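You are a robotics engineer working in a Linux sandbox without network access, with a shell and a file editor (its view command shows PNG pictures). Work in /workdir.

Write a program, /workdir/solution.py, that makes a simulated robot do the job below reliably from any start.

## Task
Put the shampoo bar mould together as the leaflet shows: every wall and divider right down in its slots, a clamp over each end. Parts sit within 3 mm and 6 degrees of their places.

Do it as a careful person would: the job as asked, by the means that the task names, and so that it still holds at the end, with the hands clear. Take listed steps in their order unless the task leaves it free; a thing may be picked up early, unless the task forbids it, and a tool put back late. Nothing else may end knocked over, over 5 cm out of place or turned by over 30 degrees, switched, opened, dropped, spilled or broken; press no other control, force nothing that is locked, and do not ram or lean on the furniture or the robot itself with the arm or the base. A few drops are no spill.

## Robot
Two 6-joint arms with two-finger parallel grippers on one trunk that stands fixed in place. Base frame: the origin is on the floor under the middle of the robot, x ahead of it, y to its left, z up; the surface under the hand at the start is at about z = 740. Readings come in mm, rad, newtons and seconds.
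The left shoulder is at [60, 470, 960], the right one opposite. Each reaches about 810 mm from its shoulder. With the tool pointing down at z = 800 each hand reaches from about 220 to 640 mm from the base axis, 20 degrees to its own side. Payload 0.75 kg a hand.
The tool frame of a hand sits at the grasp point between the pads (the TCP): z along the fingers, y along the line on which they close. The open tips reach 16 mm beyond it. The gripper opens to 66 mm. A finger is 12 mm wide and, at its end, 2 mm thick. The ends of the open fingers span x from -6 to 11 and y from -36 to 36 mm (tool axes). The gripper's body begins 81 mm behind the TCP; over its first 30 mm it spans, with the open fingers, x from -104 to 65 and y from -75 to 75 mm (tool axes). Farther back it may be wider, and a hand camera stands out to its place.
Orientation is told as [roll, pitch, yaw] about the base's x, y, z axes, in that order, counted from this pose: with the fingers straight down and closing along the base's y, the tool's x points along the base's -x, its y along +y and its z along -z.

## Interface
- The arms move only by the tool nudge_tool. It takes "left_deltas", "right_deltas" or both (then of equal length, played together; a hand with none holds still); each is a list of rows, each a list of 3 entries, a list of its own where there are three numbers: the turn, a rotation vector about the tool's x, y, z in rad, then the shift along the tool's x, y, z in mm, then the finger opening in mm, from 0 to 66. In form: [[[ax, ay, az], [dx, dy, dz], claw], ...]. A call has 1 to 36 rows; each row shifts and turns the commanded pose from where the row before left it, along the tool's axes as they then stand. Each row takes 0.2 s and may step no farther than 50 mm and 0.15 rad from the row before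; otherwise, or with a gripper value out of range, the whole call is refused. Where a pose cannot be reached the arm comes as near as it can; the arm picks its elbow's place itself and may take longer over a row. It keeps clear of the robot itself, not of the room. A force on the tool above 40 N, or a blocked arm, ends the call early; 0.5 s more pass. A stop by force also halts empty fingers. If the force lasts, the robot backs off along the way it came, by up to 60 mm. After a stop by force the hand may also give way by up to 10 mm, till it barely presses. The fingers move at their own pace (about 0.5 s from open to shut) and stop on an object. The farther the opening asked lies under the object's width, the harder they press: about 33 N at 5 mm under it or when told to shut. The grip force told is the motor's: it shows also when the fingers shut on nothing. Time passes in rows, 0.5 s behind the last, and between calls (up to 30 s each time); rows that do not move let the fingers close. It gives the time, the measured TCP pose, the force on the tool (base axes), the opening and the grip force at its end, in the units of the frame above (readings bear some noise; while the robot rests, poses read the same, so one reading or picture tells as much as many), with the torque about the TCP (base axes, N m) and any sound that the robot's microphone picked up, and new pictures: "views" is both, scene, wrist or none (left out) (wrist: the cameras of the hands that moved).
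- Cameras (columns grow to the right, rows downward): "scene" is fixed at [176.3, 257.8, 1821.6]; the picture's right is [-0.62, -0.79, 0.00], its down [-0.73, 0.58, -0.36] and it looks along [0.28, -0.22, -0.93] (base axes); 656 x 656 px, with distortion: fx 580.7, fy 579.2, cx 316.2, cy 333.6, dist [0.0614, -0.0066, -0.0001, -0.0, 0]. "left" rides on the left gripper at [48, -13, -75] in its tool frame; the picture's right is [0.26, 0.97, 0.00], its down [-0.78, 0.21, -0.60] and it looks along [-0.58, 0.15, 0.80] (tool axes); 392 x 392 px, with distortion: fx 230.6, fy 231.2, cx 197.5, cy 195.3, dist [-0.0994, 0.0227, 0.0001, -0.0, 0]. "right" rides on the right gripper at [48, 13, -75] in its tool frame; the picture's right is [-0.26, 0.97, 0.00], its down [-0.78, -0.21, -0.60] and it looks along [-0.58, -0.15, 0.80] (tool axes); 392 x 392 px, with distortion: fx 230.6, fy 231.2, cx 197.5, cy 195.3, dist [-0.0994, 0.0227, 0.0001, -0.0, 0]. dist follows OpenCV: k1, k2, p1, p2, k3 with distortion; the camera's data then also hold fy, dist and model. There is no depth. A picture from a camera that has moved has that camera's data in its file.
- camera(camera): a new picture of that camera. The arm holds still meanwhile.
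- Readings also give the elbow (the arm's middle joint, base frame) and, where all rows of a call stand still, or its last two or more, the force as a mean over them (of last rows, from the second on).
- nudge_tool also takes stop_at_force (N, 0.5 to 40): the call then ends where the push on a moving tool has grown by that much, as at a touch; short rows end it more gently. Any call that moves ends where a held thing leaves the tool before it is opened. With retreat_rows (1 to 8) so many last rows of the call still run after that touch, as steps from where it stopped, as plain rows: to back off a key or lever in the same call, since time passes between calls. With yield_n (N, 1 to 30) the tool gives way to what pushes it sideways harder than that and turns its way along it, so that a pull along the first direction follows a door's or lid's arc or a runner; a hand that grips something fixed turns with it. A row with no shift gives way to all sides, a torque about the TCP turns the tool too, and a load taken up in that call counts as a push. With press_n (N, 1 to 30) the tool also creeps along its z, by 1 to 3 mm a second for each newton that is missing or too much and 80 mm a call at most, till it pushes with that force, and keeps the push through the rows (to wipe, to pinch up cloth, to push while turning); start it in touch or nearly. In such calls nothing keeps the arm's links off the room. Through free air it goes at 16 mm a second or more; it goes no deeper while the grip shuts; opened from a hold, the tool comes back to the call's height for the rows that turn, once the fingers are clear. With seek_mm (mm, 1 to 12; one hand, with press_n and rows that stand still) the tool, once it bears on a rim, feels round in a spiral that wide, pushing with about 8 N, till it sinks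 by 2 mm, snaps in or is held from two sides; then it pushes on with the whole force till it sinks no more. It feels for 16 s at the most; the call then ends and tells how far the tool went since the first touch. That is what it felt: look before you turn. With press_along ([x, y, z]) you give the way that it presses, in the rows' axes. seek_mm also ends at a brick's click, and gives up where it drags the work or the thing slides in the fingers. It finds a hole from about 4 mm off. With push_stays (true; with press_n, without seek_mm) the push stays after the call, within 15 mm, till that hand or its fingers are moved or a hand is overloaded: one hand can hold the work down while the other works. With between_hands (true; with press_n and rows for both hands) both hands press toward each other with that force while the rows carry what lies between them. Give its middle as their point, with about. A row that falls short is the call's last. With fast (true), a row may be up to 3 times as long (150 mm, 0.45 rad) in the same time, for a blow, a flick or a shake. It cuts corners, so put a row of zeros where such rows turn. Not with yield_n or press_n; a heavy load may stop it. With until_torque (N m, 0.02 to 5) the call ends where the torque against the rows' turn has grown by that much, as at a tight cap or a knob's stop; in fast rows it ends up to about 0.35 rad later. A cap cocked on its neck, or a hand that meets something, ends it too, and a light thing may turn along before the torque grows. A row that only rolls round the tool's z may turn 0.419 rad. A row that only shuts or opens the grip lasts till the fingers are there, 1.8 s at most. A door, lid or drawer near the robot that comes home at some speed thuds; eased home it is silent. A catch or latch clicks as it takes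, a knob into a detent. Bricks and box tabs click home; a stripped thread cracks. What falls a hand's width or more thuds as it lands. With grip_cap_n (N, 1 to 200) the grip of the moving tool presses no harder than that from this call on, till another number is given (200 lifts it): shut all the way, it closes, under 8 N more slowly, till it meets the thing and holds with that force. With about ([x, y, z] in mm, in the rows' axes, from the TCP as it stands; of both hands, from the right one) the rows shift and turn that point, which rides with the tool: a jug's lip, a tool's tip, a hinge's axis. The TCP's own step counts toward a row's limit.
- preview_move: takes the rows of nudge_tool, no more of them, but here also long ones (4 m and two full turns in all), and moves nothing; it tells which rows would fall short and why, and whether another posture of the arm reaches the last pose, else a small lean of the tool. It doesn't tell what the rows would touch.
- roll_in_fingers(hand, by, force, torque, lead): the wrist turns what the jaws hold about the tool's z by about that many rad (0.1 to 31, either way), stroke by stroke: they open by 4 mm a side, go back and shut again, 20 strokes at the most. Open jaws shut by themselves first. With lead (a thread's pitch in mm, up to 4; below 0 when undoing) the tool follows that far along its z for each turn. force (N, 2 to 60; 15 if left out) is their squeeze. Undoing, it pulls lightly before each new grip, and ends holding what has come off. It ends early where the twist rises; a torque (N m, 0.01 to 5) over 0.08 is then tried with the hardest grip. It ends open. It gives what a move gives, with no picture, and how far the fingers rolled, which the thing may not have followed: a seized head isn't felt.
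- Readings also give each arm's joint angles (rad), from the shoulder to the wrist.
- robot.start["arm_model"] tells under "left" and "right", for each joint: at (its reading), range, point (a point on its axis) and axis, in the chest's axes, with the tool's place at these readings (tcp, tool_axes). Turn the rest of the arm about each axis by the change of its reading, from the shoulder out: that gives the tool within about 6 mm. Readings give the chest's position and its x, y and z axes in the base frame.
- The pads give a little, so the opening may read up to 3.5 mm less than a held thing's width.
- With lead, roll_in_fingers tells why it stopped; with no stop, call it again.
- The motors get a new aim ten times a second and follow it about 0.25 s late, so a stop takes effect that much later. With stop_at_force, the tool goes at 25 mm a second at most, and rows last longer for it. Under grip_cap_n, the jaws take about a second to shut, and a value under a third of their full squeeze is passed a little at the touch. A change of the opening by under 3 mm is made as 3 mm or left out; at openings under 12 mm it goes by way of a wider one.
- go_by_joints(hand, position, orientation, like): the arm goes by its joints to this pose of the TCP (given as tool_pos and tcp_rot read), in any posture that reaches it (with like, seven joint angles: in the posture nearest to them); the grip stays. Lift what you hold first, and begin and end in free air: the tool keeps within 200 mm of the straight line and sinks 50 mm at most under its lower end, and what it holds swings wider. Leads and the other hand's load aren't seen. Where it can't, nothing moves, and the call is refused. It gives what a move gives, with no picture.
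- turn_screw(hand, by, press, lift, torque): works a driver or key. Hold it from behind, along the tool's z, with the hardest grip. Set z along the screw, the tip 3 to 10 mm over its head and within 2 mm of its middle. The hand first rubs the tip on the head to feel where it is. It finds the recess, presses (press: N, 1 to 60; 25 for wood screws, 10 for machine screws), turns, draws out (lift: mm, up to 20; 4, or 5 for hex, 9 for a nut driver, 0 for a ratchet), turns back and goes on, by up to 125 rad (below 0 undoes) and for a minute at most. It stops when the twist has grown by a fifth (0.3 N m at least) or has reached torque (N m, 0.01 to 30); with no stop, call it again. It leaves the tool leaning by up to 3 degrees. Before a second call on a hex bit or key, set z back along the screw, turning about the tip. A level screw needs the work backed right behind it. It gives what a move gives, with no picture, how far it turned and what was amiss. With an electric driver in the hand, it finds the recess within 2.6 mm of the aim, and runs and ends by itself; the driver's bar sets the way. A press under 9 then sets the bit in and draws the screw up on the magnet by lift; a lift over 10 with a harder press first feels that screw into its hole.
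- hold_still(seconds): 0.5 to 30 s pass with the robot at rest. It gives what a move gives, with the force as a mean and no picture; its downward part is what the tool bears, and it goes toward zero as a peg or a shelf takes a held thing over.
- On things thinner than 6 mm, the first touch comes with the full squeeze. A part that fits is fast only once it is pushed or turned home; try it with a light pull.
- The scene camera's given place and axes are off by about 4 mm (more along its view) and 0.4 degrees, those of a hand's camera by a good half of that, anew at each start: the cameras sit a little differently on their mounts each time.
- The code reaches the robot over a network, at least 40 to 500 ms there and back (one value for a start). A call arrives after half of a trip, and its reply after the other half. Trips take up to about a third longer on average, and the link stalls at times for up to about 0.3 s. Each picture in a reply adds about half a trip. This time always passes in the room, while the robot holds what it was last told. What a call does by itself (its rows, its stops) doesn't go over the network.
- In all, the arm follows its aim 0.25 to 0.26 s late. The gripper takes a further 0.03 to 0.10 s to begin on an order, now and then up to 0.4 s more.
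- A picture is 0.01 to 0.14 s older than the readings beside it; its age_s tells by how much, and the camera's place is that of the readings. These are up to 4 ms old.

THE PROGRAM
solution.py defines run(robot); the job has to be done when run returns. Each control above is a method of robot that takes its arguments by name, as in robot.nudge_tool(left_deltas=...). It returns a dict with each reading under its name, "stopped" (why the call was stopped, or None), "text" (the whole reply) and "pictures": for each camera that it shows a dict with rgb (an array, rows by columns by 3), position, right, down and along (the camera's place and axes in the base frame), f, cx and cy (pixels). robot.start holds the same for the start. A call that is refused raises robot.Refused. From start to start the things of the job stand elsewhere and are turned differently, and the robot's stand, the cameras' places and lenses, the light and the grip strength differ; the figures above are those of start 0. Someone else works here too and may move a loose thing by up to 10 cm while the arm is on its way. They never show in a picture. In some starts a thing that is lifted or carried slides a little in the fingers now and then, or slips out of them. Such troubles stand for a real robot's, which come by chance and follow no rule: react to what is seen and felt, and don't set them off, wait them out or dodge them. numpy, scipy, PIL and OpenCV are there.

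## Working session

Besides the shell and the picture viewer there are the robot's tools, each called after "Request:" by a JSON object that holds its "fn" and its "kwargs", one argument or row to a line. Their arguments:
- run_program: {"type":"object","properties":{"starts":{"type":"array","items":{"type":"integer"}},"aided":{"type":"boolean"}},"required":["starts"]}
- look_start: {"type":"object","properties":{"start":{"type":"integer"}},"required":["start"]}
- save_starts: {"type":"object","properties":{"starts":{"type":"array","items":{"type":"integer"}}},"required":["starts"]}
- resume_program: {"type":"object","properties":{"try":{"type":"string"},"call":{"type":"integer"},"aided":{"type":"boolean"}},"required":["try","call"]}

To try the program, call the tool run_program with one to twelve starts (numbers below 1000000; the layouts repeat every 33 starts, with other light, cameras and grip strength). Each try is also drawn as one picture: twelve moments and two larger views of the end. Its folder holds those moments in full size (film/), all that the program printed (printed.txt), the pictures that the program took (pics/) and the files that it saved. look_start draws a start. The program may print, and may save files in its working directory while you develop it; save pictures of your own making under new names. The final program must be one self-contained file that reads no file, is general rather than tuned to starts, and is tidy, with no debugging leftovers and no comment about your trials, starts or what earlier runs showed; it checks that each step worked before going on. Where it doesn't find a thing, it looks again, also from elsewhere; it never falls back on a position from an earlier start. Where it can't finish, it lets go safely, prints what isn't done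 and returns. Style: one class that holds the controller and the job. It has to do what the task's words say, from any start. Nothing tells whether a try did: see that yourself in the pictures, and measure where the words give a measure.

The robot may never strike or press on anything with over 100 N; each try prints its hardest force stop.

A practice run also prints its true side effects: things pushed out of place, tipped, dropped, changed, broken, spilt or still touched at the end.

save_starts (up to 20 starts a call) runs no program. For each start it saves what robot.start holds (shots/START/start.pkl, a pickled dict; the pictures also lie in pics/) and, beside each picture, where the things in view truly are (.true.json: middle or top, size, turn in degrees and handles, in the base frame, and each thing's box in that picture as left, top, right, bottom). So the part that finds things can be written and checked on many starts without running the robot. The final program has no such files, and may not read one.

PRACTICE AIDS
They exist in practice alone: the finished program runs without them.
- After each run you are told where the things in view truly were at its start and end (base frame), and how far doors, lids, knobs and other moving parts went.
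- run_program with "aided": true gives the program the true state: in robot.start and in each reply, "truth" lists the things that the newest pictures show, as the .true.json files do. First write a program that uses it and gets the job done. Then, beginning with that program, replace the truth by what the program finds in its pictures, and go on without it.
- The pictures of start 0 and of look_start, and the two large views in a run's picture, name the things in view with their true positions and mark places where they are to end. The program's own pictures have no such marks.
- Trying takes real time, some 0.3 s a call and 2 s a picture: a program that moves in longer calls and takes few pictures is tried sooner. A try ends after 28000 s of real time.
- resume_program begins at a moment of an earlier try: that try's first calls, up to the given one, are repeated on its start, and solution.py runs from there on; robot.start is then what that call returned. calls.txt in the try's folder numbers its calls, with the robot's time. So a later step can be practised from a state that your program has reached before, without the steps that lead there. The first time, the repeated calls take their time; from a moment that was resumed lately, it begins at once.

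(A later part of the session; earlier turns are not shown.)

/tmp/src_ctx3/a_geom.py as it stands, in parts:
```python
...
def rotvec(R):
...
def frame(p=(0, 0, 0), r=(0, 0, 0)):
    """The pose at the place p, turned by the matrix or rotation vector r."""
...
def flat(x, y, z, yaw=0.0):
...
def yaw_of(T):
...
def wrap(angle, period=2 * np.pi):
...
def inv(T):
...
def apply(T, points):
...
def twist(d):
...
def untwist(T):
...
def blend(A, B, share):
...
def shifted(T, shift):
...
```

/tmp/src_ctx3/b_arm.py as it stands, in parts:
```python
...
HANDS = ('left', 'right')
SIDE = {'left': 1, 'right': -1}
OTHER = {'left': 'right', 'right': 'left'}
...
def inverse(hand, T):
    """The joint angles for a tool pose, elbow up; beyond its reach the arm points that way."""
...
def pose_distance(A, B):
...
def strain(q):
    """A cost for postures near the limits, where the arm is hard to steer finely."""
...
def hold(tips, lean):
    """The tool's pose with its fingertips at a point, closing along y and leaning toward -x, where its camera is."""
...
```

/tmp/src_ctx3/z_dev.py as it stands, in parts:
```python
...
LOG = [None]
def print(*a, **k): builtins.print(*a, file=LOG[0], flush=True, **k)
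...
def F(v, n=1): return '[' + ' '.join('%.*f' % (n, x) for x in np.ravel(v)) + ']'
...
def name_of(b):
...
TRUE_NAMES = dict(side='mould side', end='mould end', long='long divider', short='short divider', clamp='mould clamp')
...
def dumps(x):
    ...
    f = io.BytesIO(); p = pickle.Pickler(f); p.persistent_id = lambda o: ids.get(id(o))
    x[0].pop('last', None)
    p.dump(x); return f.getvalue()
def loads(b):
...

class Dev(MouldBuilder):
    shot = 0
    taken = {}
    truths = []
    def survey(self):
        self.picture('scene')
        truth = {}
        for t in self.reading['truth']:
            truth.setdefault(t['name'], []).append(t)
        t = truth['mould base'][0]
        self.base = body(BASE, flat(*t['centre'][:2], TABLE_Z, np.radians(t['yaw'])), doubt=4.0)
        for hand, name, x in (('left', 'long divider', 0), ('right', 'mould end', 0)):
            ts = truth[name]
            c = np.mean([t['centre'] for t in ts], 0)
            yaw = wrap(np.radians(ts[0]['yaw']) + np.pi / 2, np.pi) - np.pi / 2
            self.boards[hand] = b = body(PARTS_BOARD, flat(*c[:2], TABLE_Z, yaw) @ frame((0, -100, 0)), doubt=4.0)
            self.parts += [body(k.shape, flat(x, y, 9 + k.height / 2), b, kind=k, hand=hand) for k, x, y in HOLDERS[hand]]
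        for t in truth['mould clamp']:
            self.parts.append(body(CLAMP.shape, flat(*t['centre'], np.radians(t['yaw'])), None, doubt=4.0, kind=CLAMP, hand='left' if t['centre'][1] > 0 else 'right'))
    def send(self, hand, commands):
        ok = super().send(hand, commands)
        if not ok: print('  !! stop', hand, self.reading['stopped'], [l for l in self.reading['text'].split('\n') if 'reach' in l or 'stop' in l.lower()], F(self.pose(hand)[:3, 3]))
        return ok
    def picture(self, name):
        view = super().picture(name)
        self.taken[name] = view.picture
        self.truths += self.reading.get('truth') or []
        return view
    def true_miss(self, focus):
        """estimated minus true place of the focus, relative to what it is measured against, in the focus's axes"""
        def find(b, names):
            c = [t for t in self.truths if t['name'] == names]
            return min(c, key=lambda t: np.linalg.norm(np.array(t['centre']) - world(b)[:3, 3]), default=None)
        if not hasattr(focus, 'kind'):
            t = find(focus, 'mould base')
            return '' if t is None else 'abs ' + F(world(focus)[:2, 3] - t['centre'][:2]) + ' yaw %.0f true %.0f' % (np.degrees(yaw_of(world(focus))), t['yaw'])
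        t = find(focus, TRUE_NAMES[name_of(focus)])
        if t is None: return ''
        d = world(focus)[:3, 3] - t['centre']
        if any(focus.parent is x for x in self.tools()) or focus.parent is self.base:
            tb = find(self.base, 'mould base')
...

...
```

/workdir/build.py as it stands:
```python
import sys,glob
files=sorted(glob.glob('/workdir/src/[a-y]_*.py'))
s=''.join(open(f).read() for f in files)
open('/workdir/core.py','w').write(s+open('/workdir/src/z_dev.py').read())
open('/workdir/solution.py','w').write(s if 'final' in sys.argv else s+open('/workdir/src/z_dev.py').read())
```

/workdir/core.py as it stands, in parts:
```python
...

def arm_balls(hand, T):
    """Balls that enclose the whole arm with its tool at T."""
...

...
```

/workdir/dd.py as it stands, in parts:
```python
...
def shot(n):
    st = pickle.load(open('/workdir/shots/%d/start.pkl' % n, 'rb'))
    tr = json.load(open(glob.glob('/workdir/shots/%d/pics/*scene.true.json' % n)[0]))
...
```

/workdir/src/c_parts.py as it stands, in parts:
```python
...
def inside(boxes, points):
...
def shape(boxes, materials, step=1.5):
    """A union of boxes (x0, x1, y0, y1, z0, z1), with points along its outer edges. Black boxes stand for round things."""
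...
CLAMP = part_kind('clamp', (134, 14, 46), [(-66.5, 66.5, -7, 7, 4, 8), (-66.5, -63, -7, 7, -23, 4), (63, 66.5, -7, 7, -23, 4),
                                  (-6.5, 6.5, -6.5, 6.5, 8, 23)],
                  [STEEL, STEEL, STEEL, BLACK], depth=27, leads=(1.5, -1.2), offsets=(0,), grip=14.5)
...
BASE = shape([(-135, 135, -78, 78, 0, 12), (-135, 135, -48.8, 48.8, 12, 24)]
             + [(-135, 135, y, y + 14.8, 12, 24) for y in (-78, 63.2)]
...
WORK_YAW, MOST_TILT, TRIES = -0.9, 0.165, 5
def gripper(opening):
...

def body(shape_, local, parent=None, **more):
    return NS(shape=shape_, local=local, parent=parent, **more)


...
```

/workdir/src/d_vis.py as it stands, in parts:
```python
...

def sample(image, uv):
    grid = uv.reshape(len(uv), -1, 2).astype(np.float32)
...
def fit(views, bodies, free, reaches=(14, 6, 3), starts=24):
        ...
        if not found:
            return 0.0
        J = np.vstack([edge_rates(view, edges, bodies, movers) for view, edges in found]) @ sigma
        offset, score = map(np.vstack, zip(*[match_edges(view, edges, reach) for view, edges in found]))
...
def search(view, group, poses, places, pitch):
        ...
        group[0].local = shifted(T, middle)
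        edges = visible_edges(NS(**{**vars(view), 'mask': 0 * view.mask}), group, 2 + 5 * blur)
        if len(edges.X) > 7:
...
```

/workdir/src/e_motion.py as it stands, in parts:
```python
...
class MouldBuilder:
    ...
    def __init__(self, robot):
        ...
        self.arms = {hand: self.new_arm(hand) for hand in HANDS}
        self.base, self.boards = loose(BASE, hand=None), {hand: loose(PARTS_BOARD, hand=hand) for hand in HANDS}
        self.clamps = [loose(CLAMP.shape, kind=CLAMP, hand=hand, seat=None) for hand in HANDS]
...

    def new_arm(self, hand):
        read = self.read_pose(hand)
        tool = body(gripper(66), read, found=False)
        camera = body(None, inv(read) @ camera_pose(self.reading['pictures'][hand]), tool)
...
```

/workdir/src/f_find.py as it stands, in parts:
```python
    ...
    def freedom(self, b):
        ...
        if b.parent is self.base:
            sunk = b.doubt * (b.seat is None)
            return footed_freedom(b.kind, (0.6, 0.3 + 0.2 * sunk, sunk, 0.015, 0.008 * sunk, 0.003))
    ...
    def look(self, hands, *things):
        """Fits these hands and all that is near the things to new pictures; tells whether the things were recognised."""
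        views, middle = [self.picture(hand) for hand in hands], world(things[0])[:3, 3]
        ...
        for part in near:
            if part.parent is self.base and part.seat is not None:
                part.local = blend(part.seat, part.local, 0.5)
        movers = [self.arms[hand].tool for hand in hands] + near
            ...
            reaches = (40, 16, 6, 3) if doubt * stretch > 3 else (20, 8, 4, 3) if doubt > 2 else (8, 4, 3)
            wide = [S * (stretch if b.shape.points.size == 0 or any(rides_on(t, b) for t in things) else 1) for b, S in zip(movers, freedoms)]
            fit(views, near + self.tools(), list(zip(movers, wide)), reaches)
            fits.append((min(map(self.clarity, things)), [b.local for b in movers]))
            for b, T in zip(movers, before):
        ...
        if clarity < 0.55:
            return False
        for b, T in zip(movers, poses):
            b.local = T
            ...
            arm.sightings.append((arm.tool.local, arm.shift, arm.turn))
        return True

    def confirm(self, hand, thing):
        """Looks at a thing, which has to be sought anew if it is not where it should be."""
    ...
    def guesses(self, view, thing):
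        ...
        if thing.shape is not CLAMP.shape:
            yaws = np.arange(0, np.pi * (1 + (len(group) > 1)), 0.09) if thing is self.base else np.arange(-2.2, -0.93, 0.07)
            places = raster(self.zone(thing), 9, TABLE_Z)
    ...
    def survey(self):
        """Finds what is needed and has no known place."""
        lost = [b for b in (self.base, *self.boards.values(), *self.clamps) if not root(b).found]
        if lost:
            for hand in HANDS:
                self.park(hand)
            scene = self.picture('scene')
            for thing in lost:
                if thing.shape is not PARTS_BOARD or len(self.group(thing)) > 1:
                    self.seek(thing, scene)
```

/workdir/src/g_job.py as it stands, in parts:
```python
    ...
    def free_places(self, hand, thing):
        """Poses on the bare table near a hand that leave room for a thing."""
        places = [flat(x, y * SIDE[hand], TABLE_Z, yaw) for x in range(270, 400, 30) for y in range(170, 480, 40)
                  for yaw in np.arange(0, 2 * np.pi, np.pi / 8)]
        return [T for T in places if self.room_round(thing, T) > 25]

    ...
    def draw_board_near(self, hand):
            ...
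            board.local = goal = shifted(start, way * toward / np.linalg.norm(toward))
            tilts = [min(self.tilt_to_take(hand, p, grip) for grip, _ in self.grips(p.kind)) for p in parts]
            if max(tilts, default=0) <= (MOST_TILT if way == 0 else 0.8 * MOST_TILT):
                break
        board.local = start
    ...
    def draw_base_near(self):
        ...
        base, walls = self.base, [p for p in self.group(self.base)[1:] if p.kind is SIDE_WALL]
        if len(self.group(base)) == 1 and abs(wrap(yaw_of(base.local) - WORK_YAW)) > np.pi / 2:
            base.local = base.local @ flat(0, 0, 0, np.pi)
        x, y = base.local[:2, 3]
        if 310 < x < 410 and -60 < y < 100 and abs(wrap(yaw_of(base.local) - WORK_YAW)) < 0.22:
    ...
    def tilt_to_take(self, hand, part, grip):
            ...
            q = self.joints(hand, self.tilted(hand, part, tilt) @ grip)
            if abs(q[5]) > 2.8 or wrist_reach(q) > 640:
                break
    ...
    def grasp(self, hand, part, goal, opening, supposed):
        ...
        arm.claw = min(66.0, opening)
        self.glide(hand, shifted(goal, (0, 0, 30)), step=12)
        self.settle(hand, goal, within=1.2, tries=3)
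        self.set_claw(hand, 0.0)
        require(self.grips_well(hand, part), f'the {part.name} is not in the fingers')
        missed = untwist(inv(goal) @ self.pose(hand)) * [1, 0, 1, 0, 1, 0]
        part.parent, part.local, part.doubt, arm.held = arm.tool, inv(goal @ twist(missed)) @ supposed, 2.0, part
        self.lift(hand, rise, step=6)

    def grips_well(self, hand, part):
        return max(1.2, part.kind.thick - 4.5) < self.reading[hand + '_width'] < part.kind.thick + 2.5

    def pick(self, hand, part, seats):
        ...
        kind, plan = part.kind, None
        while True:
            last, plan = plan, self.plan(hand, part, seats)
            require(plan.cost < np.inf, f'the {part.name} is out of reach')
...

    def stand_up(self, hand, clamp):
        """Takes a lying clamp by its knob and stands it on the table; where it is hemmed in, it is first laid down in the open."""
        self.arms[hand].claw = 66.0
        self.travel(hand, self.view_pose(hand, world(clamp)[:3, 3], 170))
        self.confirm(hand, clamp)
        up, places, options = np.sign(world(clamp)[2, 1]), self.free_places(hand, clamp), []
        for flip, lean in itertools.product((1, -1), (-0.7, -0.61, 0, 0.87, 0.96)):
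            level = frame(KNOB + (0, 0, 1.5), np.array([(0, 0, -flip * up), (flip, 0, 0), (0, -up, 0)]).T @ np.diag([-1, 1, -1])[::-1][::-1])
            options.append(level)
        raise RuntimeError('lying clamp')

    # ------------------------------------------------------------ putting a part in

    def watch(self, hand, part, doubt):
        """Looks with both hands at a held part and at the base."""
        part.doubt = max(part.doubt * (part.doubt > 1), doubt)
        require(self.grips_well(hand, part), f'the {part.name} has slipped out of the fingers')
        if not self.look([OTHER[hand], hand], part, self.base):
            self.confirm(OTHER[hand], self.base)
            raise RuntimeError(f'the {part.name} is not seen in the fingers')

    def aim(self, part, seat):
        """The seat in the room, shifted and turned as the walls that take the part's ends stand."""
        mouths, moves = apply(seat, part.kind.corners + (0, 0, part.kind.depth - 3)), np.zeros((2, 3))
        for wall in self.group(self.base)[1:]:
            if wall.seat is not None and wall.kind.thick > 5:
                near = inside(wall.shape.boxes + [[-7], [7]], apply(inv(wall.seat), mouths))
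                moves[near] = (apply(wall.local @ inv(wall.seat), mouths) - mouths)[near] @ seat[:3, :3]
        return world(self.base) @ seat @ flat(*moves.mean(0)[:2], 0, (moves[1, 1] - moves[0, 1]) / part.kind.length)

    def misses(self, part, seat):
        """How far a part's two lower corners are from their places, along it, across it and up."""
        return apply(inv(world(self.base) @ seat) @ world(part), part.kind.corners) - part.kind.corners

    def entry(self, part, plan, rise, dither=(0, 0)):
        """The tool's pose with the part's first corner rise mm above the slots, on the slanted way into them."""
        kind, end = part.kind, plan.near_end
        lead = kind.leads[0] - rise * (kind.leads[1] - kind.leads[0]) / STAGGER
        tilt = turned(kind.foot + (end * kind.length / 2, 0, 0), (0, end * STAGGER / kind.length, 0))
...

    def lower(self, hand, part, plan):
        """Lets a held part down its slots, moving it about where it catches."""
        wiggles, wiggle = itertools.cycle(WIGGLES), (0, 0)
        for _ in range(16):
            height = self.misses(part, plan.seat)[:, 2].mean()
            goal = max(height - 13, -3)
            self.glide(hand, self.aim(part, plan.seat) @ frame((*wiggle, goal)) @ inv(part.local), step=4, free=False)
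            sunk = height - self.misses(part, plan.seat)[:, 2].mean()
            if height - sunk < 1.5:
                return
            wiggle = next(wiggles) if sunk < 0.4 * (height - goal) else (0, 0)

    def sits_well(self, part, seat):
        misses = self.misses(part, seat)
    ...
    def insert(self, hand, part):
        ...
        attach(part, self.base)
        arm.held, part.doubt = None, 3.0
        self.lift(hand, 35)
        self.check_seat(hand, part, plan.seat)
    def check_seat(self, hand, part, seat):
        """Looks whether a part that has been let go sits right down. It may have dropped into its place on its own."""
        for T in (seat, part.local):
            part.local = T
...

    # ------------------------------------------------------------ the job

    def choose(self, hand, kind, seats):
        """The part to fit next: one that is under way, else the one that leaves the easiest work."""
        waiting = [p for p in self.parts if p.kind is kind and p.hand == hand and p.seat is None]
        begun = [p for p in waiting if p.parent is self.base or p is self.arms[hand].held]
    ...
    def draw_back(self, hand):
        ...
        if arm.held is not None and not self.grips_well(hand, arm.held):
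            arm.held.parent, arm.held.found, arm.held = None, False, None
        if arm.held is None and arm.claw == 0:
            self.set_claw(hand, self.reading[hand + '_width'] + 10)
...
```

```bash
cd /workdir && python - <<'E'
def sub(f,*pairs):
    s=open(f).read()
    for a,b in zip(pairs[::2],pairs[1::2]):
        assert a in s,(f,a)
        s=s.replace(a,b)
    open(f,'w').write(s)
open('sub.py','w').write('''def sub(f,*pairs):
    f='/workdir/src/'+f+'.py'
    s=open(f).read()
    for a,b in zip(pairs[::2],pairs[1::2]):
        assert a in s,(f,a)
        s=s.replace(a,b)
    open(f,'w').write(s)
def cut(f,a,b,new):
    f='/workdir/src/'+f+'.py'
    s=open(f).read(); i=s.index(a); j=s.index(b,i+1) if b else len(s)
    open(f,'w').write(s[:i]+new+s[j:])
''')
E
python - <<'E'
import sys; sys.path.insert(0,'/workdir')
from sub import *
cut('b_arm','def wrist_reach','def arm_balls','')
sub('d_vis','def sample(','''def unmasked(view):
    return NS(**{**vars(view), 'mask': 0 * view.mask})


def sample(''',"NS(**{**vars(view), 'mask': 0 * view.mask}), group","unmasked(view), group")
cut('e_motion',"        self.base, self.boards =","    def new_arm",'''        self.base = loose(BASE, name='base', hand=None)
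        self.boards = {hand: loose(PARTS_BOARD, name='parts board', hand=hand) for hand in HANDS}
        self.parts = [loose(CLAMP.shape, name=CLAMP.name, hand=hand, kind=CLAMP) for hand in HANDS]
        for hand in HANDS:
            for kind, x, y in HOLDERS[hand]:
                home = flat(x, y, 9 + kind.height / 2)
                self.parts.append(body(kind.shape, home, self.boards[hand], name=kind.name, hand=hand, kind=kind, home=home))

''')
sub('e_motion',"body(gripper(66), read, found=False)","body(gripper(66), read)")
sub('c_parts','''def body(shape_, local, parent=None, **more):
    return NS(shape=shape_, local=local, parent=parent, **more)''','''def body(shape_, local, parent=None, **more):
    """Something with a pose on its parent; doubt tells how sure that is, and home is its pose in a holder or in its slots."""
    return NS(**{'shape': shape_, 'local': local, 'parent': parent, 'found': True, 'doubt': 0.7, 'home': None, **more})''')
sub('f_find',"b.doubt * (b.seat is None)","b.doubt * (b.home is None)",
'''            if part.parent is self.base and part.seat is not None:
                part.local = blend(part.seat, part.local, 0.5)''','''            if part.home is not None and part is not things[0]:
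                part.local = blend(part.home, part.local, 0.5)''',
"            wide = [S * (stretch if b.shape.points.size == 0 or any(rides_on(t, b) for t in things) else 1) for b, S in zip(movers, freedoms)]\n            fit(views, near + self.tools(), list(zip(movers, wide)), reaches)\n",
"            free = [(b, S * stretch ** any(rides_on(t, b) for t in (*things, *self.tools()))) for b, S in zip(movers, freedoms)]\n            fit(views, near + self.tools(), free, reaches)\n",
"            return False\n        for b, T in zip(movers, poses):","            return 0.0\n        for b, T in zip(movers, poses):",
"        return True\n\n    def confirm","        return clarity\n\n    def confirm",
"; tells whether the things were recognised.","; tells how clearly the things were seen, if at all.",
"yaws = np.arange(0, np.pi * (1 + (len(group) > 1)), 0.09) if thing is self.base else np.arange(-2.2, -0.93, 0.07)",
"yaws = WORK_YAW + np.arange(-1.57, 1.57, 0.09) if thing is self.base else np.arange(-2.2, -0.93, 0.07)",
"lost = [b for b in (self.base, *self.boards.values(), *self.clamps) if not root(b).found]\n        if lost:",
"lost = [b for b in (self.base, *self.boards.values(), *self.parts) if b.parent is None and not b.found]\n        lost = [b for b in lost if b.shape is not PARTS_BOARD or len(self.group(b)) > 1]\n        if lost:",
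"                if thing.shape is not PARTS_BOARD or len(self.group(thing)) > 1:\n                    self.seek(thing, scene)","                self.seek(thing, scene)")
sub('g_job',"if abs(q[5]) > 2.8 or wrist_reach(q) > 640:","if abs(q[5]) > 2.8:",
'''            tilts = [min(self.tilt_to_take(hand, p, grip) for grip, _ in self.grips(p.kind)) for p in parts]
            if max(tilts, default=0) <= (MOST_TILT if way == 0 else 0.8 * MOST_TILT):
''','''            most = MOST_TILT * (0.6 if way else 1)
            if all(any(self.tilt_to_take(hand, p, grip) <= most for grip, _ in self.grips(p.kind)[::-1]) for p in parts):
''',
"            self.park(hand)\n\n    def base_route","            for clamp in self.parts:\n                clamp.found = clamp.found and not (clamp.parent is None and clamp.hand == hand)\n            self.survey()\n\n    def base_route",
'''        if len(self.group(base)) == 1 and abs(wrap(yaw_of(base.local) - WORK_YAW)) > np.pi / 2:
            base.local = base.local @ flat(0, 0, 0, np.pi)
''','',
"        self.glide(hand, shifted(goal, (0, 0, 30)), step=12)\n        self.settle(hand, goal, within=1.2, tries=3)\n","        self.glide(hand, goal @ frame((0, 0, -32)), step=12)\n        self.settle(hand, goal, goal[:3, 2], within=1.2, tries=3)\n",
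"        part.parent, part.local, part.doubt, arm.held = arm.tool, inv(goal @ twist(missed)) @ supposed, 2.0, part\n        self.lift(hand, rise, step=6)\n",
"        self.lift(hand, rise, step=6)\n        require(self.grips_well(hand, part), f'the {part.name} has slipped out of the fingers')\n        part.parent, part.local, part.home, arm.held = arm.tool, inv(goal @ twist(missed)) @ supposed, None, part\n",
"        while True:\n            last, plan","        for _ in range(4):\n            last, plan",
"        part.doubt = max(part.doubt * (part.doubt > 1), doubt)\n","        part.doubt = doubt\n",
"            if wall.seat is not None and wall.kind.thick > 5:\n                near = inside(wall.shape.boxes + [[-7], [7]], apply(inv(wall.seat), mouths))\n                moves[near] = (apply(wall.local @ inv(wall.seat), mouths)",
"            if wall.home is not None and wall.kind.thick > 5:\n                near = inside(wall.shape.boxes + [[-7], [7]], apply(inv(wall.home), mouths))\n                moves[near] = (apply(wall.local @ inv(wall.home), mouths)",
"p.hand == hand and p.seat is None]","p.hand == hand and not self.fitted(p)]",
"    def choose(self","    def fitted(self, part):\n        return part.parent is self.base and part.home is not None\n\n    def choose(self",
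"        arm.held, part.doubt = None, 3.0\n","        arm.held = None\n")
cut('g_job',"    def stand_up(","    # ------------------------------------------------------------ putting",'''    def stand_up(self, hand, clamp):
        """Takes a lying clamp by its knob and stands it on the table; one that is hemmed in is first laid in the open."""
        def cost(T):
            return strain(self.joints(hand, T)) + 0.3 * max(0, 12 - self.hand_room(T, clamp))

        self.arms[hand].claw = 66.0
        self.travel(hand, self.view_pose(hand, world(clamp)[:3, 3], 170))
        self.confirm(hand, clamp)
        up, options = np.sign(world(clamp)[2, 1]), []
        for side, lean in ((1, 0.87), (-1, 0.65), (1, 0), (-1, 0)):
            tips = frame((0, up * (6 * np.sin(lean) - 6), 9.7 + 6 * np.cos(lean)), np.array([(0, 0, -side), (-side * up, 0, 0), (0, up, 0)]).T)
            options.append((tips @ hold((0, 0, 0), side * lean), lean))
        grip, lean = min(options, key=lambda o: cost(world(clamp) @ o[0]) + 1.5 * (o[1] == 0))
        rest = frame((0, 0, 23)) if lean else frame((0, 0, 7), (up * np.pi / 2, 0, 0))
        _, place = min(((cost(T @ rest @ grip) - 0.01 * min(room, 70), T) for room, T in self.free_places(hand, clamp)), key=lambda o: o[0])
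        self.travel(hand, self.within_reach(hand, shifted(world(clamp) @ grip @ frame((0, 0, -45)), (0, 0, 25))))
        self.confirm(hand, clamp)
        self.grasp(hand, clamp, world(clamp) @ grip, 40, world(clamp))
        self.put_down(hand, place @ rest)
        self.travel(hand, self.view_pose(hand, world(clamp)[:3, 3], 170))
        self.confirm(hand, clamp)

    def put_down(self, hand, goal):
        """Lowers the held part onto the table until it bears, and lets it go."""
        arm = self.arms[hand]
        part = arm.held
        self.travel(hand, shifted(goal @ inv(part.local), (0, 0, 14)))
        for _ in range(8):
            height = self.pose(hand)[2, 3]
            self.slide(hand, (0, 0, -4))
            if height - self.pose(hand)[2, 3] < 1.5 and world(part)[2, 3] < goal[2, 3] + 8:
                break
        self.set_claw(hand, 40.0)
        attach(part, None)
        part.local, part.found, part.doubt, arm.held = self.rested(part, part.local), True, 5.0, None
        self.glide(hand, shifted(self.pose(hand) @ frame((0, 0, -20)), (0, 0, 25)), free=False)

''')
sub('g_job',"        return [T for T in places if self.room_round(thing, T) > 25]","        return sorted(((self.room_round(thing, T), T) for T in places), key=lambda p: -p[0])[:len(places) // 4]",
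'"""Poses on the bare table near a hand that leave room for a thing."""','"""The poses on the table near a hand that leave the most room round a thing, each with that room."""')
cut('g_job',"    def lower(","    def sits_well",'''    def lower(self, hand, part, plan):
        """Lets a held part down its slots, moving it about where it catches."""
        wiggles, wiggle, height = iter(WIGGLES), (0, 0), self.misses(part, plan.seat)[:, 2].mean()
        while wiggle:
            before, goal = height, max(height - 13, -3)
            self.glide(hand, self.aim(part, plan.seat) @ frame((*wiggle, goal)) @ inv(part.local), step=4, free=False)
            height = min(before, self.misses(part, plan.seat)[:, 2].mean())
            if height < 1.5:
                break
            wiggle = next(wiggles, None) if before - height < 0.4 * (before - goal) else (0, 0)

''')
cut('g_job',"        for T in (seat, part.local):","    # ------------------------------------------------------------ the job",'''        sights = []
        for T in (part.local, seat):
            part.local, part.doubt = T, 3.0
            sights.append((self.look([OTHER[hand], hand], part, self.base), part.local))
            if sights[-1][0] > 0.7:
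                break
        clarity, part.local = max(sights, key=lambda s: s[0])
        require(clarity and self.sits_well(part, seat), f'the {part.name} does not sit right down')
        part.local, part.home = seat @ twist(untwist(inv(seat) @ part.local) * [1, 1, 0, 1, 0, 1]), seat

''')
cut('z_dev',"class Dev(",None,'''class Dev(MouldBuilder):
    shot = 0
    taken = {}
    truths = []
    def send(self, hand, commands):
        ok = super().send(hand, commands)
        if not ok: print('  !! stop', hand, self.reading['stopped'], [l for l in self.reading['text'].split('\\n') if 'reach' in l or 'stop' in l.lower()], F(self.pose(hand)[:3, 3]))
        if 'thud' in self.reading['text']: print('  !! thud', self.reading['time_s'])
        return ok
    def picture(self, name):
        view = super().picture(name)
        self.taken[name] = view.picture
        self.truths = self.truths + list(self.reading.get('truth') or [])
        return view
    def true_miss(self, focus):
        """estimated minus true place of the focus, relative to what it is measured against, in the focus's axes"""
        def find(b, names):
            c = [t for t in self.truths if t['name'] == names]
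            return min(c, key=lambda t: np.linalg.norm(np.array(t['centre']) - world(b)[:3, 3]), default=None)
        if not hasattr(focus, 'kind'):
            t = find(focus, 'mould base' if focus is self.base else 'parts board')
            return '' if t is None else 'abs ' + F(world(focus)[:2, 3] - t['centre'][:2]) + ' yaw %.0f true %.0f' % (np.degrees(yaw_of(world(focus))), t['yaw'])
        t = find(focus, TRUE_NAMES[name_of(focus)])
        if t is None: return ''
        d = world(focus)[:3, 3] - t['centre']
        if any(focus.parent is x for x in self.tools()) or focus.parent is self.base:
            tb = find(self.base, 'mould base')
            if tb is not None:
                return 'rel ' + F(world(focus)[:3, :3].T @ (d - (world(self.base)[:3, 3] + (0, 0, 12) - tb['centre'])))
        return 'abs ' + F(d) + ' dyaw %.0f tilt %.0f' % (np.degrees(wrap(yaw_of(world(focus)) - np.radians(t['yaw']), np.pi)), t.get('tilt', 0))
    def snapshot(self, *args):
        self.shot += 1
        return dumps(({n: v for n, v in self.__dict__.items() if n not in ('robot', 'taken', 'reading', 'truths')}, *args))
    def save(self, state, taken):
        if type(self.robot).__name__ != 'Fake':
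            pickle.dump((state, {n: v for n, v in self.reading.items() if n != 'pictures'}, {n: {**p, 'rgb': cv2.imencode('.png', p['rgb'])[1]} for n, p in taken.items()}, self.truths), open('look_%03d.pkl' % self.shot, 'wb'))
    def look(self, hands, *things):
        t = time.process_time()
        before = {h: self.pose(h) for h in hands}
        state = self.snapshot(hands, things)
        self.taken, self.truths, self.views = {}, [], []
        for b in self.bodies(): b.seen = b.hits = 0
        result = super().look(hands, *things)
        self.save(state, self.taken)
        print('    L%d%s %s %.2f %s' % (self.shot, '' if result else ' FAIL', name_of(things[0]), result, self.true_miss(things[0])), '#',
              ' '.join('%s%s %d/%d' % ('*' * (b is things[0]), name_of(b), b.hits, b.seen) for b in self.bodies() if b.seen), '%.1fs' % (time.process_time() - t),
              *['%s jump %s %s q %s' % (h, F((self.pose(h) - before[h])[:3, 3]), F(np.degrees(rotvec(self.pose(h)[:3, :3] @ before[h][:3, :3].T))), F(inverse(h, self.read_pose(h)), 2)) for h in hands])
        return result
    def candidates(self, view, thing):
        name = [n for n, p in self.taken.items() if p is view.picture] or ['scene']
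        self.save(self.snapshot(name, [thing]), {name[0]: view.picture})
        found = super().candidates(view, thing)
        before = thing.local
        if found: thing.local = found[0][1]
        print('    C%d %s %s %s %s' % (self.shot, name[0], name_of(thing), F([f[0] for f in found[:1] + [g for g in found if pose_distance(g[1], found[0][1]) > 25][:1]], 2), self.true_miss(thing)), 'lying' * lies_flat(thing.local))
        thing.local = before
        return found
    def note(self, tag, hand, part, plan):
        d = self.misses(part, plan.seat)[::-int(plan.near_end)] * [plan.near_end, 1, 1]
        print('  %-8s near %s far %s F %s' % (tag, F(d[0]), F(d[1]), F(self.reading[hand + '_contact_force'], 0)), '# slip', F(untwist(plan.grip @ part.local) * [1, 1, 1, 57, 57, 57]))
    def enter(self, hand, part, plan, dither):
        ok = super().enter(hand, part, plan, dither)
        self.note('in' if ok else '!! NOT IN', hand, part, plan)
        return ok
    def lower(self, hand, part, plan):
        t = self.reading['time_s']
        super().lower(hand, part, plan)
        self.note('down %.0fs' % (self.reading['time_s'] - t), hand, part, plan)
    def sits_well(self, part, seat):
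        ok = super().sits_well(part, seat)
        print('  sits' if ok else '  !! sits not', F(self.misses(part, seat)))
        return ok
    def pick(self, hand, part, seats):
        print('== pick', hand, name_of(part), F(world(part)[:3, 3], 0), 't', self.reading['time_s'])
        super().pick(hand, part, seats)
        plan = self.arms[hand].plan
        print('  plan cost %.2f tilt %.0f lean %.0f tips %s w %.1f # q %s' % (plan.cost, np.degrees(plan.tilt), np.degrees(np.arcsin(plan.grip[2, 0])), F(apply(plan.grip, (0, 0, 16)), 0), self.reading[hand + '_width'], F(self.joints(hand, world(self.base) @ plan.seat @ plan.grip), 2)))
    def pull(self, hand, thing, grip, width, route):
        print('== pull', hand, name_of(thing), F(world(thing)[:2, 3]), '%.0f' % np.degrees(yaw_of(world(thing))), '->', F(route[-1][:2, 3]), '%.0f' % np.degrees(yaw_of(route[-1])), 'room', F([self.room_round(thing, T) for T in route], 0))
        super().pull(hand, thing, grip, width, route)
        print('   now', F(world(thing)[:2, 3]), '%.0f' % np.degrees(yaw_of(world(thing))))
    def stand_up(self, hand, clamp):
        print('== stand up', hand)
        super().stand_up(hand, clamp)
    def fit_part(self, *a):
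        try:
            return super().fit_part(*a)
        except Exception as e:
            print('  !! SETBACK', repr(e), 't', self.reading['time_s'])
            if not isinstance(e, RuntimeError): print(traceback.format_exc())
            raise

def run(robot):
    LOG[0] = open('log.txt', 'w')
    m = Dev(robot)
    m.build()
    print('== end t', m.reading['time_s'], 'fitted', sum(map(m.fitted, m.parts)))
''')
sub('z_dev',"    x[0].pop('last', None)\n","")
E
cat > sm.py <<'E'
import sys,glob,re
# sm.py run start [-v | -q]: view of a log (-q: only trouble and steps; -v: all)
for f in sorted(glob.glob('runs/%03d_start%s/log.txt'%(int(sys.argv[1]),sys.argv[2].replace('all','*')))):
    print('#####',f)
    for l in open(f):
        l=l.rstrip()
        if '-v' not in sys.argv: l=l.split(' #')[0]
        if '-q' in sys.argv and not re.search('!!|FAIL|== end|Not done|== stand|== pull \w+ board|Error',l): continue
        print(l[:400 if '-v' in sys.argv else 170])
E
python build.py && cat > t7.py <<'E'
from dd import *
import sys
class R:
    def __init__(s,st): s.start=st
    def camera(s,camera): return {'pictures':{camera:s.start['pictures'][camera]}}
for n in map(int,sys.argv[1:]):
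    v,tr,st=shot(n); m=MouldBuilder(R(st)); v=m.picture('scene'); o='%2d'%n
    for t in [m.base,*m.boards.values()]:
        c=m.candidates(v,t); t.local,t.found=c[0][1],True; o+=' %.2f'%c[0][0]
    for h in HANDS:
        o+='  '+F([np.degrees(min(m.tilt_to_take(h,p,g) for g,_ in m.grips(p.kind))) for p in m.group(m.boards[h])[1:]],0)
    for c in m.parts[:2]:
        f=m.candidates(v,c); t=[t for t in tr if t['name']=='mould clamp' and t['centre'][1]*SIDE[c.hand]>0][0]
        o+='  '+' '.join('%.2f:%.0f'%(s,np.linalg.norm(T[:2,3]-t['centre'][:2])) for s,T in f[:3])
    print(o)
E
(python t7.py $(seq 0 16) > /tmp/a.txt & python t7.py $(seq 17 32) > /tmp/b.txt; wait; cat /tmp/a.txt /tmp/b.txt)
```

```text
 0 0.31 0.89 0.86  [0 0 0]  [2 0 0 0 0 0]  0.66:8 0.59:81 0.54:61  0.66:4 0.43:61 0.39:56
 1 0.90 0.88 0.91  [0 0 2]  [2 0 0 0 0 0]  0.63:7 0.45:9 0.32:180  0.66:8 0.59:12 0.56:9
 2 0.88 0.90 0.89  [0 0 0]  [5 0 0 0 0 0]  0.74:6 0.53:20 0.48:139  0.71:4 0.44:64 0.38:142
 3 0.93 0.87 0.89  [0 0 0]  [2 0 0 0 0 0]  0.71:3 0.53:50 0.41:14  0.62:10 0.52:82 0.52:75
 4 0.90 0.90 0.92  [0 0 0]  [2 0 0 0 0 0]  0.71:6 0.52:19 0.39:154  0.67:3 0.57:20 0.48:174
 5 0.91 0.91 0.93  [0 0 0]  [5 0 0 0 0 0]  0.68:9 0.51:16 0.42:66  0.46:203 0.39:174 0.38:213
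 6 0.88 0.89 0.91  [0 0 0]  [1 0 0 0 0 0]  0.45:180 0.43:176 0.42:177  0.40:152 0.33:137 0.31:86
 7 0.85 0.88 0.88  [0 0 0]  [3 0 0 0 0 0]  0.65:11 0.37:20 0.32:160  0.34:229 0.33:175 0.31:251
 8 0.90 0.85 0.93  [0 0 0]  [6 0 0 0 0 0]  0.64:4 0.40:133 0.38:19  0.39:203 0.38:229 0.36:176
 9 0.95 0.84 0.91  [0 0 0]  [1 0 0 0 0 0]  0.37:183 0.32:229 0.30:185  0.44:64 0.41:104 0.37:109
10 0.90 0.86 0.91  [0 0 5]  [inf 12 0 0 0 0]  0.25:122 0.23:120 0.22:70  0.51:113 0.41:58 0.40:125
11 0.94 0.75 0.90  [0 0 0]  [0 0 0 0 0 0]  0.36:257 0.36:184 0.35:235  0.54:134 0.45:117 0.44:83
12 0.94 0.85 0.94  [0 0 0]  [2 0 0 0 0 0]  0.63:13 0.50:60 0.49:61  0.36:237 0.33:176 0.31:193
13 0.92 0.80 0.88  [0 0 0]  [0 0 0 0 0 0]  0.32:258 0.22:155 0.20:207  0.36:125 0.36:68 0.34:137
14 0.95 0.85 0.88  [0 0 0]  [0 0 0 0 0 0]  0.40:116 0.29:93 0.24:76  0.30:247 0.23:239 0.20:223
15 0.92 0.85 0.93  [0 0 0]  [4 0 0 0 0 0]  0.29:140 0.26:156 0.24:146  0.66:4 0.53:51 0.43:54
16 0.95 0.88 0.91  [0 0 0]  [4 0 0 0 0 0]  0.69:4 0.54:9 0.45:35  0.42:122 0.41:154 0.37:47
17 0.82 0.90 0.88  [0 0 1]  [1 0 0 0 0 0]  0.66:2 0.51:10 0.43:62  0.70:2 0.43:58 0.43:69
18 0.92 0.86 0.95  [0 0 1]  [1 0 0 0 0 0]  0.39:209 0.33:256 0.31:141  0.76:7 0.45:23 0.38:204
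19 0.33 0.88 0.81  [0 0 2]  [1 0 0 0 0 0]  0.53:31 0.53:31 0.42:15  0.69:13 0.50:61 0.49:20
20 0.85 0.83 0.84  [0 0 0]  [4 1 0 0 0 0]  0.41:64 0.35:57 0.32:137  0.45:61 0.44:61 0.38:139
21 0.88 0.88 0.87  [0 0 0]  [2 0 0 0 0 0]  0.70:0 0.68:10 0.37:55  0.67:3 0.45:24 0.35:6
22 0.96 0.88 0.88  [0 0 0]  [3 1 0 0 0 0]  0.65:1 0.34:40 0.30:24  0.37:163 0.32:243 0.26:153
23 0.93 0.89 0.93  [0 0 0]  [0 0 0 0 0 0]  0.70:3 0.43:10 0.42:67  0.36:195 0.32:52 0.30:178
24 0.87 0.88 0.86  [0 0 0]  [1 0 0 0 0 0]  0.68:10 0.50:9 0.44:53  0.41:7 0.39:21 0.37:17
25 0.90 0.86 0.88  [0 0 0]  [0 0 0 0 0 0]  0.59:14 0.52:29 0.47:127  0.58:4 0.49:38 0.38:13
26 0.90 0.91 0.88  [0 0 0]  [6 1 0 0 0 0]  0.61:7 0.40:29 0.30:231  0.66:6 0.66:6 0.56:18
27 0.91 0.88 0.92  [0 0 0]  [3 0 0 0 0 0]  0.65:5 0.48:19 0.44:21  0.47:113 0.41:71 0.38:120
28 0.84 0.86 0.90  [0 0 0]  [4 0 0 0 0 0]  0.49:7 0.46:53 0.43:40  0.52:61 0.45:50 0.37:155
29 0.94 0.87 0.90  [0 0 0]  [0 0 0 0 0 0]  0.69:8 0.44:13 0.35:42  0.40:253 0.31:177 0.31:81
30 0.91 0.88 0.92  [0 0 3]  [1 0 0 0 0 0]  0.66:6 0.50:40 0.41:150  0.42:111 0.40:149 0.39:86
31 0.84 0.91 0.91  [0 0 0]  [0 0 0 0 0 0]  0.50:25 0.38:77 0.34:41  0.47:71 0.42:60 0.42:138
32 0.92 0.89 0.85  [0 0 1]  [3 0 0 0 0 0]  0.77:5 0.48:75 0.45:50  0.65:4 0.54:96 0.49:151
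```

Request:
{"fn": "run_program", "kwargs": {
  "starts": [1,10],
  "aided": true
}}

```text
start 1: the program crashed; ended at 14 s after 7 calls; force stops 0; side effects: none; picture: runs/018_start1/film.png
truly, at the start (base frame, mm): mould base middle [528.0, 16.0, 752.0], turned 168.0 degrees; mould side middle [523.0, 293.0, 780.0], turned -91.0 degrees; mould end middle [655.0, -263.0, 774.0], turned -90.0 degrees; mould clamp middle [370.0, -315.0, 747.0], turned 112.0 degrees; mould side middle [588.0, 293.0, 780.0], turned -91.0 degrees; mould end middle [655.0, -407.0, 774.0], turned -90.0 degrees; mould clamp middle [392.0, 353.0, 767.0], turned -152.0 degrees; long divider middle [658.0, 292.0, 774.0], turned -91.0 degrees; short divider middle [520.0, -263.0, 780.0], turned -90.0 degrees; short divider middle [520.0, -407.0, 780.0], turned -90.0 degrees; short divider middle [585.0, -263.0, 780.0], turned -90.0 degrees; short divider middle [585.0, -407.0, 780.0], turned -90.0 degrees; parts board middle [555.0, -335.0, 759.0], turned -90.0 degrees; teal t-shirt middle [556.0, -618.0, 776.0], its own corners (two of the hem, then the upper outer ends) [[569.0, -700.0, 746.0], [552.0, -631.0, 745.0], [660.0, -571.0, 745.0], [481.0, -675.0, 745.0]], the middle of its top edge [581.0, -540.0, 750.0], 19% lying open; laundry tub middle [565.0, -626.0, 782.0], turned -90.0 degrees
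truly, at the end (base frame, mm): mould base middle [528.0, 16.0, 752.0], turned 168.0 degrees; mould side middle [523.0, 293.0, 780.0], turned -91.0 degrees; mould end middle [655.0, -263.0, 774.0], turned -90.0 degrees; mould clamp middle [370.0, -315.0, 747.0], turned 112.0 degrees; mould side middle [588.0, 293.0, 780.0], turned -91.0 degrees; mould end middle [655.0, -407.0, 774.0], turned -90.0 degrees; mould clamp middle [392.0, 353.0, 767.0], turned -152.0 degrees; long divider middle [658.0, 292.0, 774.0], turned -91.0 degrees; short divider middle [520.0, -263.0, 780.0], turned -90.0 degrees; short divider middle [520.0, -407.0, 780.0], turned -90.0 degrees; short divider middle [585.0, -263.0, 780.0], turned -90.0 degrees; short divider middle [585.0, -407.0, 780.0], turned -90.0 degrees
Traceback (most recent call last):
  File "solution.py", line 1474, in run
    m.build()
    ~~~~~~~^^
  File "solution.py", line 1334, in build
    complaint = self.persist(self.fit_part, *step)
  File "solution.py", line 1325, in persist
    return step(*arguments)
  File "solution.py", line 1465, in fit_part
    return super().fit_part(*a)
           ~~~~~~~~~~~~~~~~^^^^
  File "solution.py", line 1300, in fit_part
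    self.survey()
    ~~~~~~~~~~~^^
  File "solution.py", line 972, in survey
    self.seek(thing, scene)
    ~~~~~~~~~^^^^^^^^^^^^^^
  File "solution.py", line 944, in seek
    clamp, found, visited = thing.shape is CLAMP.shape, self.candidates(scene, thing), []
                                                        ~~~~~~~~~~~~~~~^^^^^^^^^^^^^^
  File "solution.py", line 1433, in candidates
    print('    C%d %s %s %s %s' % (self.shot, name[0], name_of(thing), F([f[0] for f in found[:1] + [g for g in found if pose_distance(g[1], found[0][1]) > 25][:1]], 2), self.true_miss(thing)), 'lying' * lies_flat(thing.local))
                                                                                                                                                                                                  ~~~~~~~~^~~~~~~~~~~~~~~~~~~~~~~~
TypeError: can't multiply sequence by non-int of type 'numpy.bool'

start 10: the program crashed; ended at 15 s after 7 calls; force stops 0; side effects: none; picture: runs/018_start10/film.png
truly, at the start (base frame, mm): mould base middle [528.0, 114.0, 752.0], turned -7.0 degrees; mould side middle [552.0, 383.0, 780.0], turned -86.0 degrees; mould end middle [705.0, -163.0, 774.0], turned -90.0 degrees; mould clamp middle [505.0, -235.0, 774.0], turned -90.0 degrees; mould side middle [617.0, 387.0, 780.0], turned -86.0 degrees; mould end middle [705.0, -307.0, 774.0], turned -90.0 degrees; mould clamp middle [407.0, 393.0, 767.0], turned -13.0 degrees; long divider middle [687.0, 392.0, 774.0], turned -86.0 degrees; short divider middle [570.0, -163.0, 780.0], turned -90.0 degrees; short divider middle [570.0, -307.0, 780.0], turned -90.0 degrees; short divider middle [635.0, -163.0, 780.0], turned -90.0 degrees; short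 divider middle [635.0, -307.0, 780.0], turned -90.0 degrees; parts board middle [605.0, -235.0, 759.0], turned -90.0 degrees
truly, at the end (base frame, mm): mould base middle [528.0, 114.0, 752.0], turned -7.0 degrees; mould side middle [552.0, 383.0, 780.0], turned -86.0 degrees; mould end middle [705.0, -163.0, 774.0], turned -90.0 degrees; mould clamp middle [505.0, -235.0, 774.0], turned -90.0 degrees; mould side middle [617.0, 387.0, 780.0], turned -86.0 degrees; mould end middle [705.0, -307.0, 774.0], turned -90.0 degrees; mould clamp middle [407.0, 393.0, 767.0], turned -13.0 degrees; long divider middle [687.0, 392.0, 774.0], turned -86.0 degrees; short divider middle [570.0, -163.0, 780.0], turned -90.0 degrees; short divider middle [570.0, -307.0, 780.0], turned -90.0 degrees; short divider middle [635.0, -163.0, 780.0], turned -90.0 degrees; short divider middle [635.0, -307.0, 780.0], turned -90.0 degrees
Traceback (most recent call last):
  File "solution.py", line 1474, in run
    m.build()
    ~~~~~~~^^
  File "solution.py", line 1334, in build
    complaint = self.persist(self.fit_part, *step)
  File "solution.py", line 1325, in persist
    return step(*arguments)
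  File "solution.py", line 1465, in fit_part
    return super().fit_part(*a)
           ~~~~~~~~~~~~~~~~^^^^
  File "solution.py", line 1300, in fit_part
    self.survey()
    ~~~~~~~~~~~^^
  File "solution.py", line 972, in survey
    self.seek(thing, scene)
    ~~~~~~~~~^^^^^^^^^^^^^^
  File "solution.py", line 944, in seek
    clamp, found, visited = thing.shape is CLAMP.shape, self.candidates(scene, thing), []
                                                        ~~~~~~~~~~~~~~~^^^^^^^^^^^^^^
  File "solution.py", line 1433, in candidates
    print('    C%d %s %s %s %s' % (self.shot, name[0], name_of(thing), F([f[0] for f in found[:1] + [g for g in found if pose_distance(g[1], found[0][1]) > 25][:1]], 2), self.true_miss(thing)), 'lying' * lies_flat(thing.local))
                                                                                                                                                                                                  ~~~~~~~~^~~~~~~~~~~~~~~~~~~~~~~~
TypeError: can't multiply sequence by non-int of type 'numpy.bool'
```

```bash
cd /workdir && sed -i "s/'lying' \* lies_flat(thing.local)/'lying' * int(lies_flat(thing.local))/" src/z_dev.py && python build.py && wc -l src/*.py && python -m pyflakes solution.py 2>/dev/null | head
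```

```text
   72 src/a_geom.py
   89 src/b_arm.py
  146 src/c_parts.py
  262 src/d_vis.py
  196 src/e_motion.py
  208 src/f_find.py
  370 src/g_job.py
  132 src/z_dev.py
 1475 total
```

Request:
{"fn": "run_program", "kwargs": {
  "starts": [1,10],
  "aided": true
}}

```text
start 1: the program ran to its end; ended at 1447 s after 834 calls; force stops 14, the hardest at 50 N; side effects: none; picture: runs/019_start1/film.png
truly, at the start (base frame, mm): mould base middle [528.0, 16.0, 752.0], turned 168.0 degrees; mould side middle [523.0, 293.0, 780.0], turned -91.0 degrees; mould end middle [655.0, -263.0, 774.0], turned -90.0 degrees; mould clamp middle [370.0, -315.0, 747.0], turned 112.0 degrees; mould side middle [588.0, 293.0, 780.0], turned -91.0 degrees; mould end middle [655.0, -407.0, 774.0], turned -90.0 degrees; mould clamp middle [392.0, 353.0, 767.0], turned -152.0 degrees; long divider middle [658.0, 292.0, 774.0], turned -91.0 degrees; short divider middle [520.0, -263.0, 780.0], turned -90.0 degrees; short divider middle [520.0, -407.0, 780.0], turned -90.0 degrees; short divider middle [585.0, -263.0, 780.0], turned -90.0 degrees; short divider middle [585.0, -407.0, 780.0], turned -90.0 degrees; parts board middle [555.0, -335.0, 759.0], turned -90.0 degrees; teal t-shirt middle [556.0, -618.0, 776.0], its own corners (two of the hem, then the upper outer ends) [[569.0, -700.0, 746.0], [552.0, -631.0, 745.0], [660.0, -571.0, 745.0], [481.0, -675.0, 745.0]], the middle of its top edge [581.0, -540.0, 750.0], 19% lying open; laundry tub middle [565.0, -626.0, 782.0], turned -90.0 degrees
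truly, at the end (base frame, mm): mould base middle [280.0, 84.0, 752.0], turned 104.0 degrees; mould side middle [334.0, 98.0, 783.0], turned 104.0 degrees; mould end middle [255.0, 187.0, 789.0], turned -166.0 degrees; mould clamp middle [263.0, -286.0, 747.0], turned 134.0 degrees; mould side middle [225.0, 72.0, 783.0], turned -76.0 degrees; mould end middle [303.0, -17.0, 789.0], turned 14.0 degrees; mould clamp middle [392.0, 353.0, 767.0], turned -152.0 degrees; long divider middle [279.0, 85.0, 789.0], turned -77.0 degrees; short divider middle [293.0, 27.0, 795.0], turned 14.0 degrees; short divider middle [284.0, 66.0, 795.0], turned 14.0 degrees; short divider middle [275.0, 104.0, 795.0], turned 14.0 degrees; short divider middle [265.0, 143.0, 795.0], turned 14.0 degrees; parts board middle [412.0, -149.0, 802.0], turned -29.0 degrees

start 10: the program ran to its end; ended at 1311 s after 796 calls; force stops 0; side effects: none; picture: runs/019_start10/film.png
truly, at the start (base frame, mm): mould base middle [528.0, 114.0, 752.0], turned -7.0 degrees; mould side middle [552.0, 383.0, 780.0], turned -86.0 degrees; mould end middle [705.0, -163.0, 774.0], turned -90.0 degrees; mould clamp middle [505.0, -235.0, 774.0], turned -90.0 degrees; mould side middle [617.0, 387.0, 780.0], turned -86.0 degrees; mould end middle [705.0, -307.0, 774.0], turned -90.0 degrees; mould clamp middle [407.0, 393.0, 767.0], turned -13.0 degrees; long divider middle [687.0, 392.0, 774.0], turned -86.0 degrees; short divider middle [570.0, -163.0, 780.0], turned -90.0 degrees; short divider middle [570.0, -307.0, 780.0], turned -90.0 degrees; short divider middle [635.0, -163.0, 780.0], turned -90.0 degrees; short divider middle [635.0, -307.0, 780.0], turned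 -90.0 degrees; parts board middle [605.0, -235.0, 759.0], turned -90.0 degrees
truly, at the end (base frame, mm): mould base middle [355.0, 53.0, 752.0], turned -60.0 degrees; mould side middle [403.0, 81.0, 783.0], turned 121.0 degrees; mould end middle [302.0, 144.0, 789.0], turned -150.0 degrees; mould clamp middle [407.0, -36.0, 810.0], turned -150.0 degrees; mould side middle [306.0, 25.0, 783.0], turned -59.0 degrees; mould clamp middle [301.0, 142.0, 810.0], turned -149.0 degrees; long divider middle [355.0, 53.0, 789.0], turned -59.0 degrees; short divider middle [385.0, 2.0, 795.0], turned 30.0 degrees; short divider middle [365.0, 36.0, 795.0], turned 30.0 degrees; short divider middle [345.0, 70.0, 795.0], turned -150.0 degrees; short divider middle [324.0, 105.0, 795.0], turned 30.0 degrees
```

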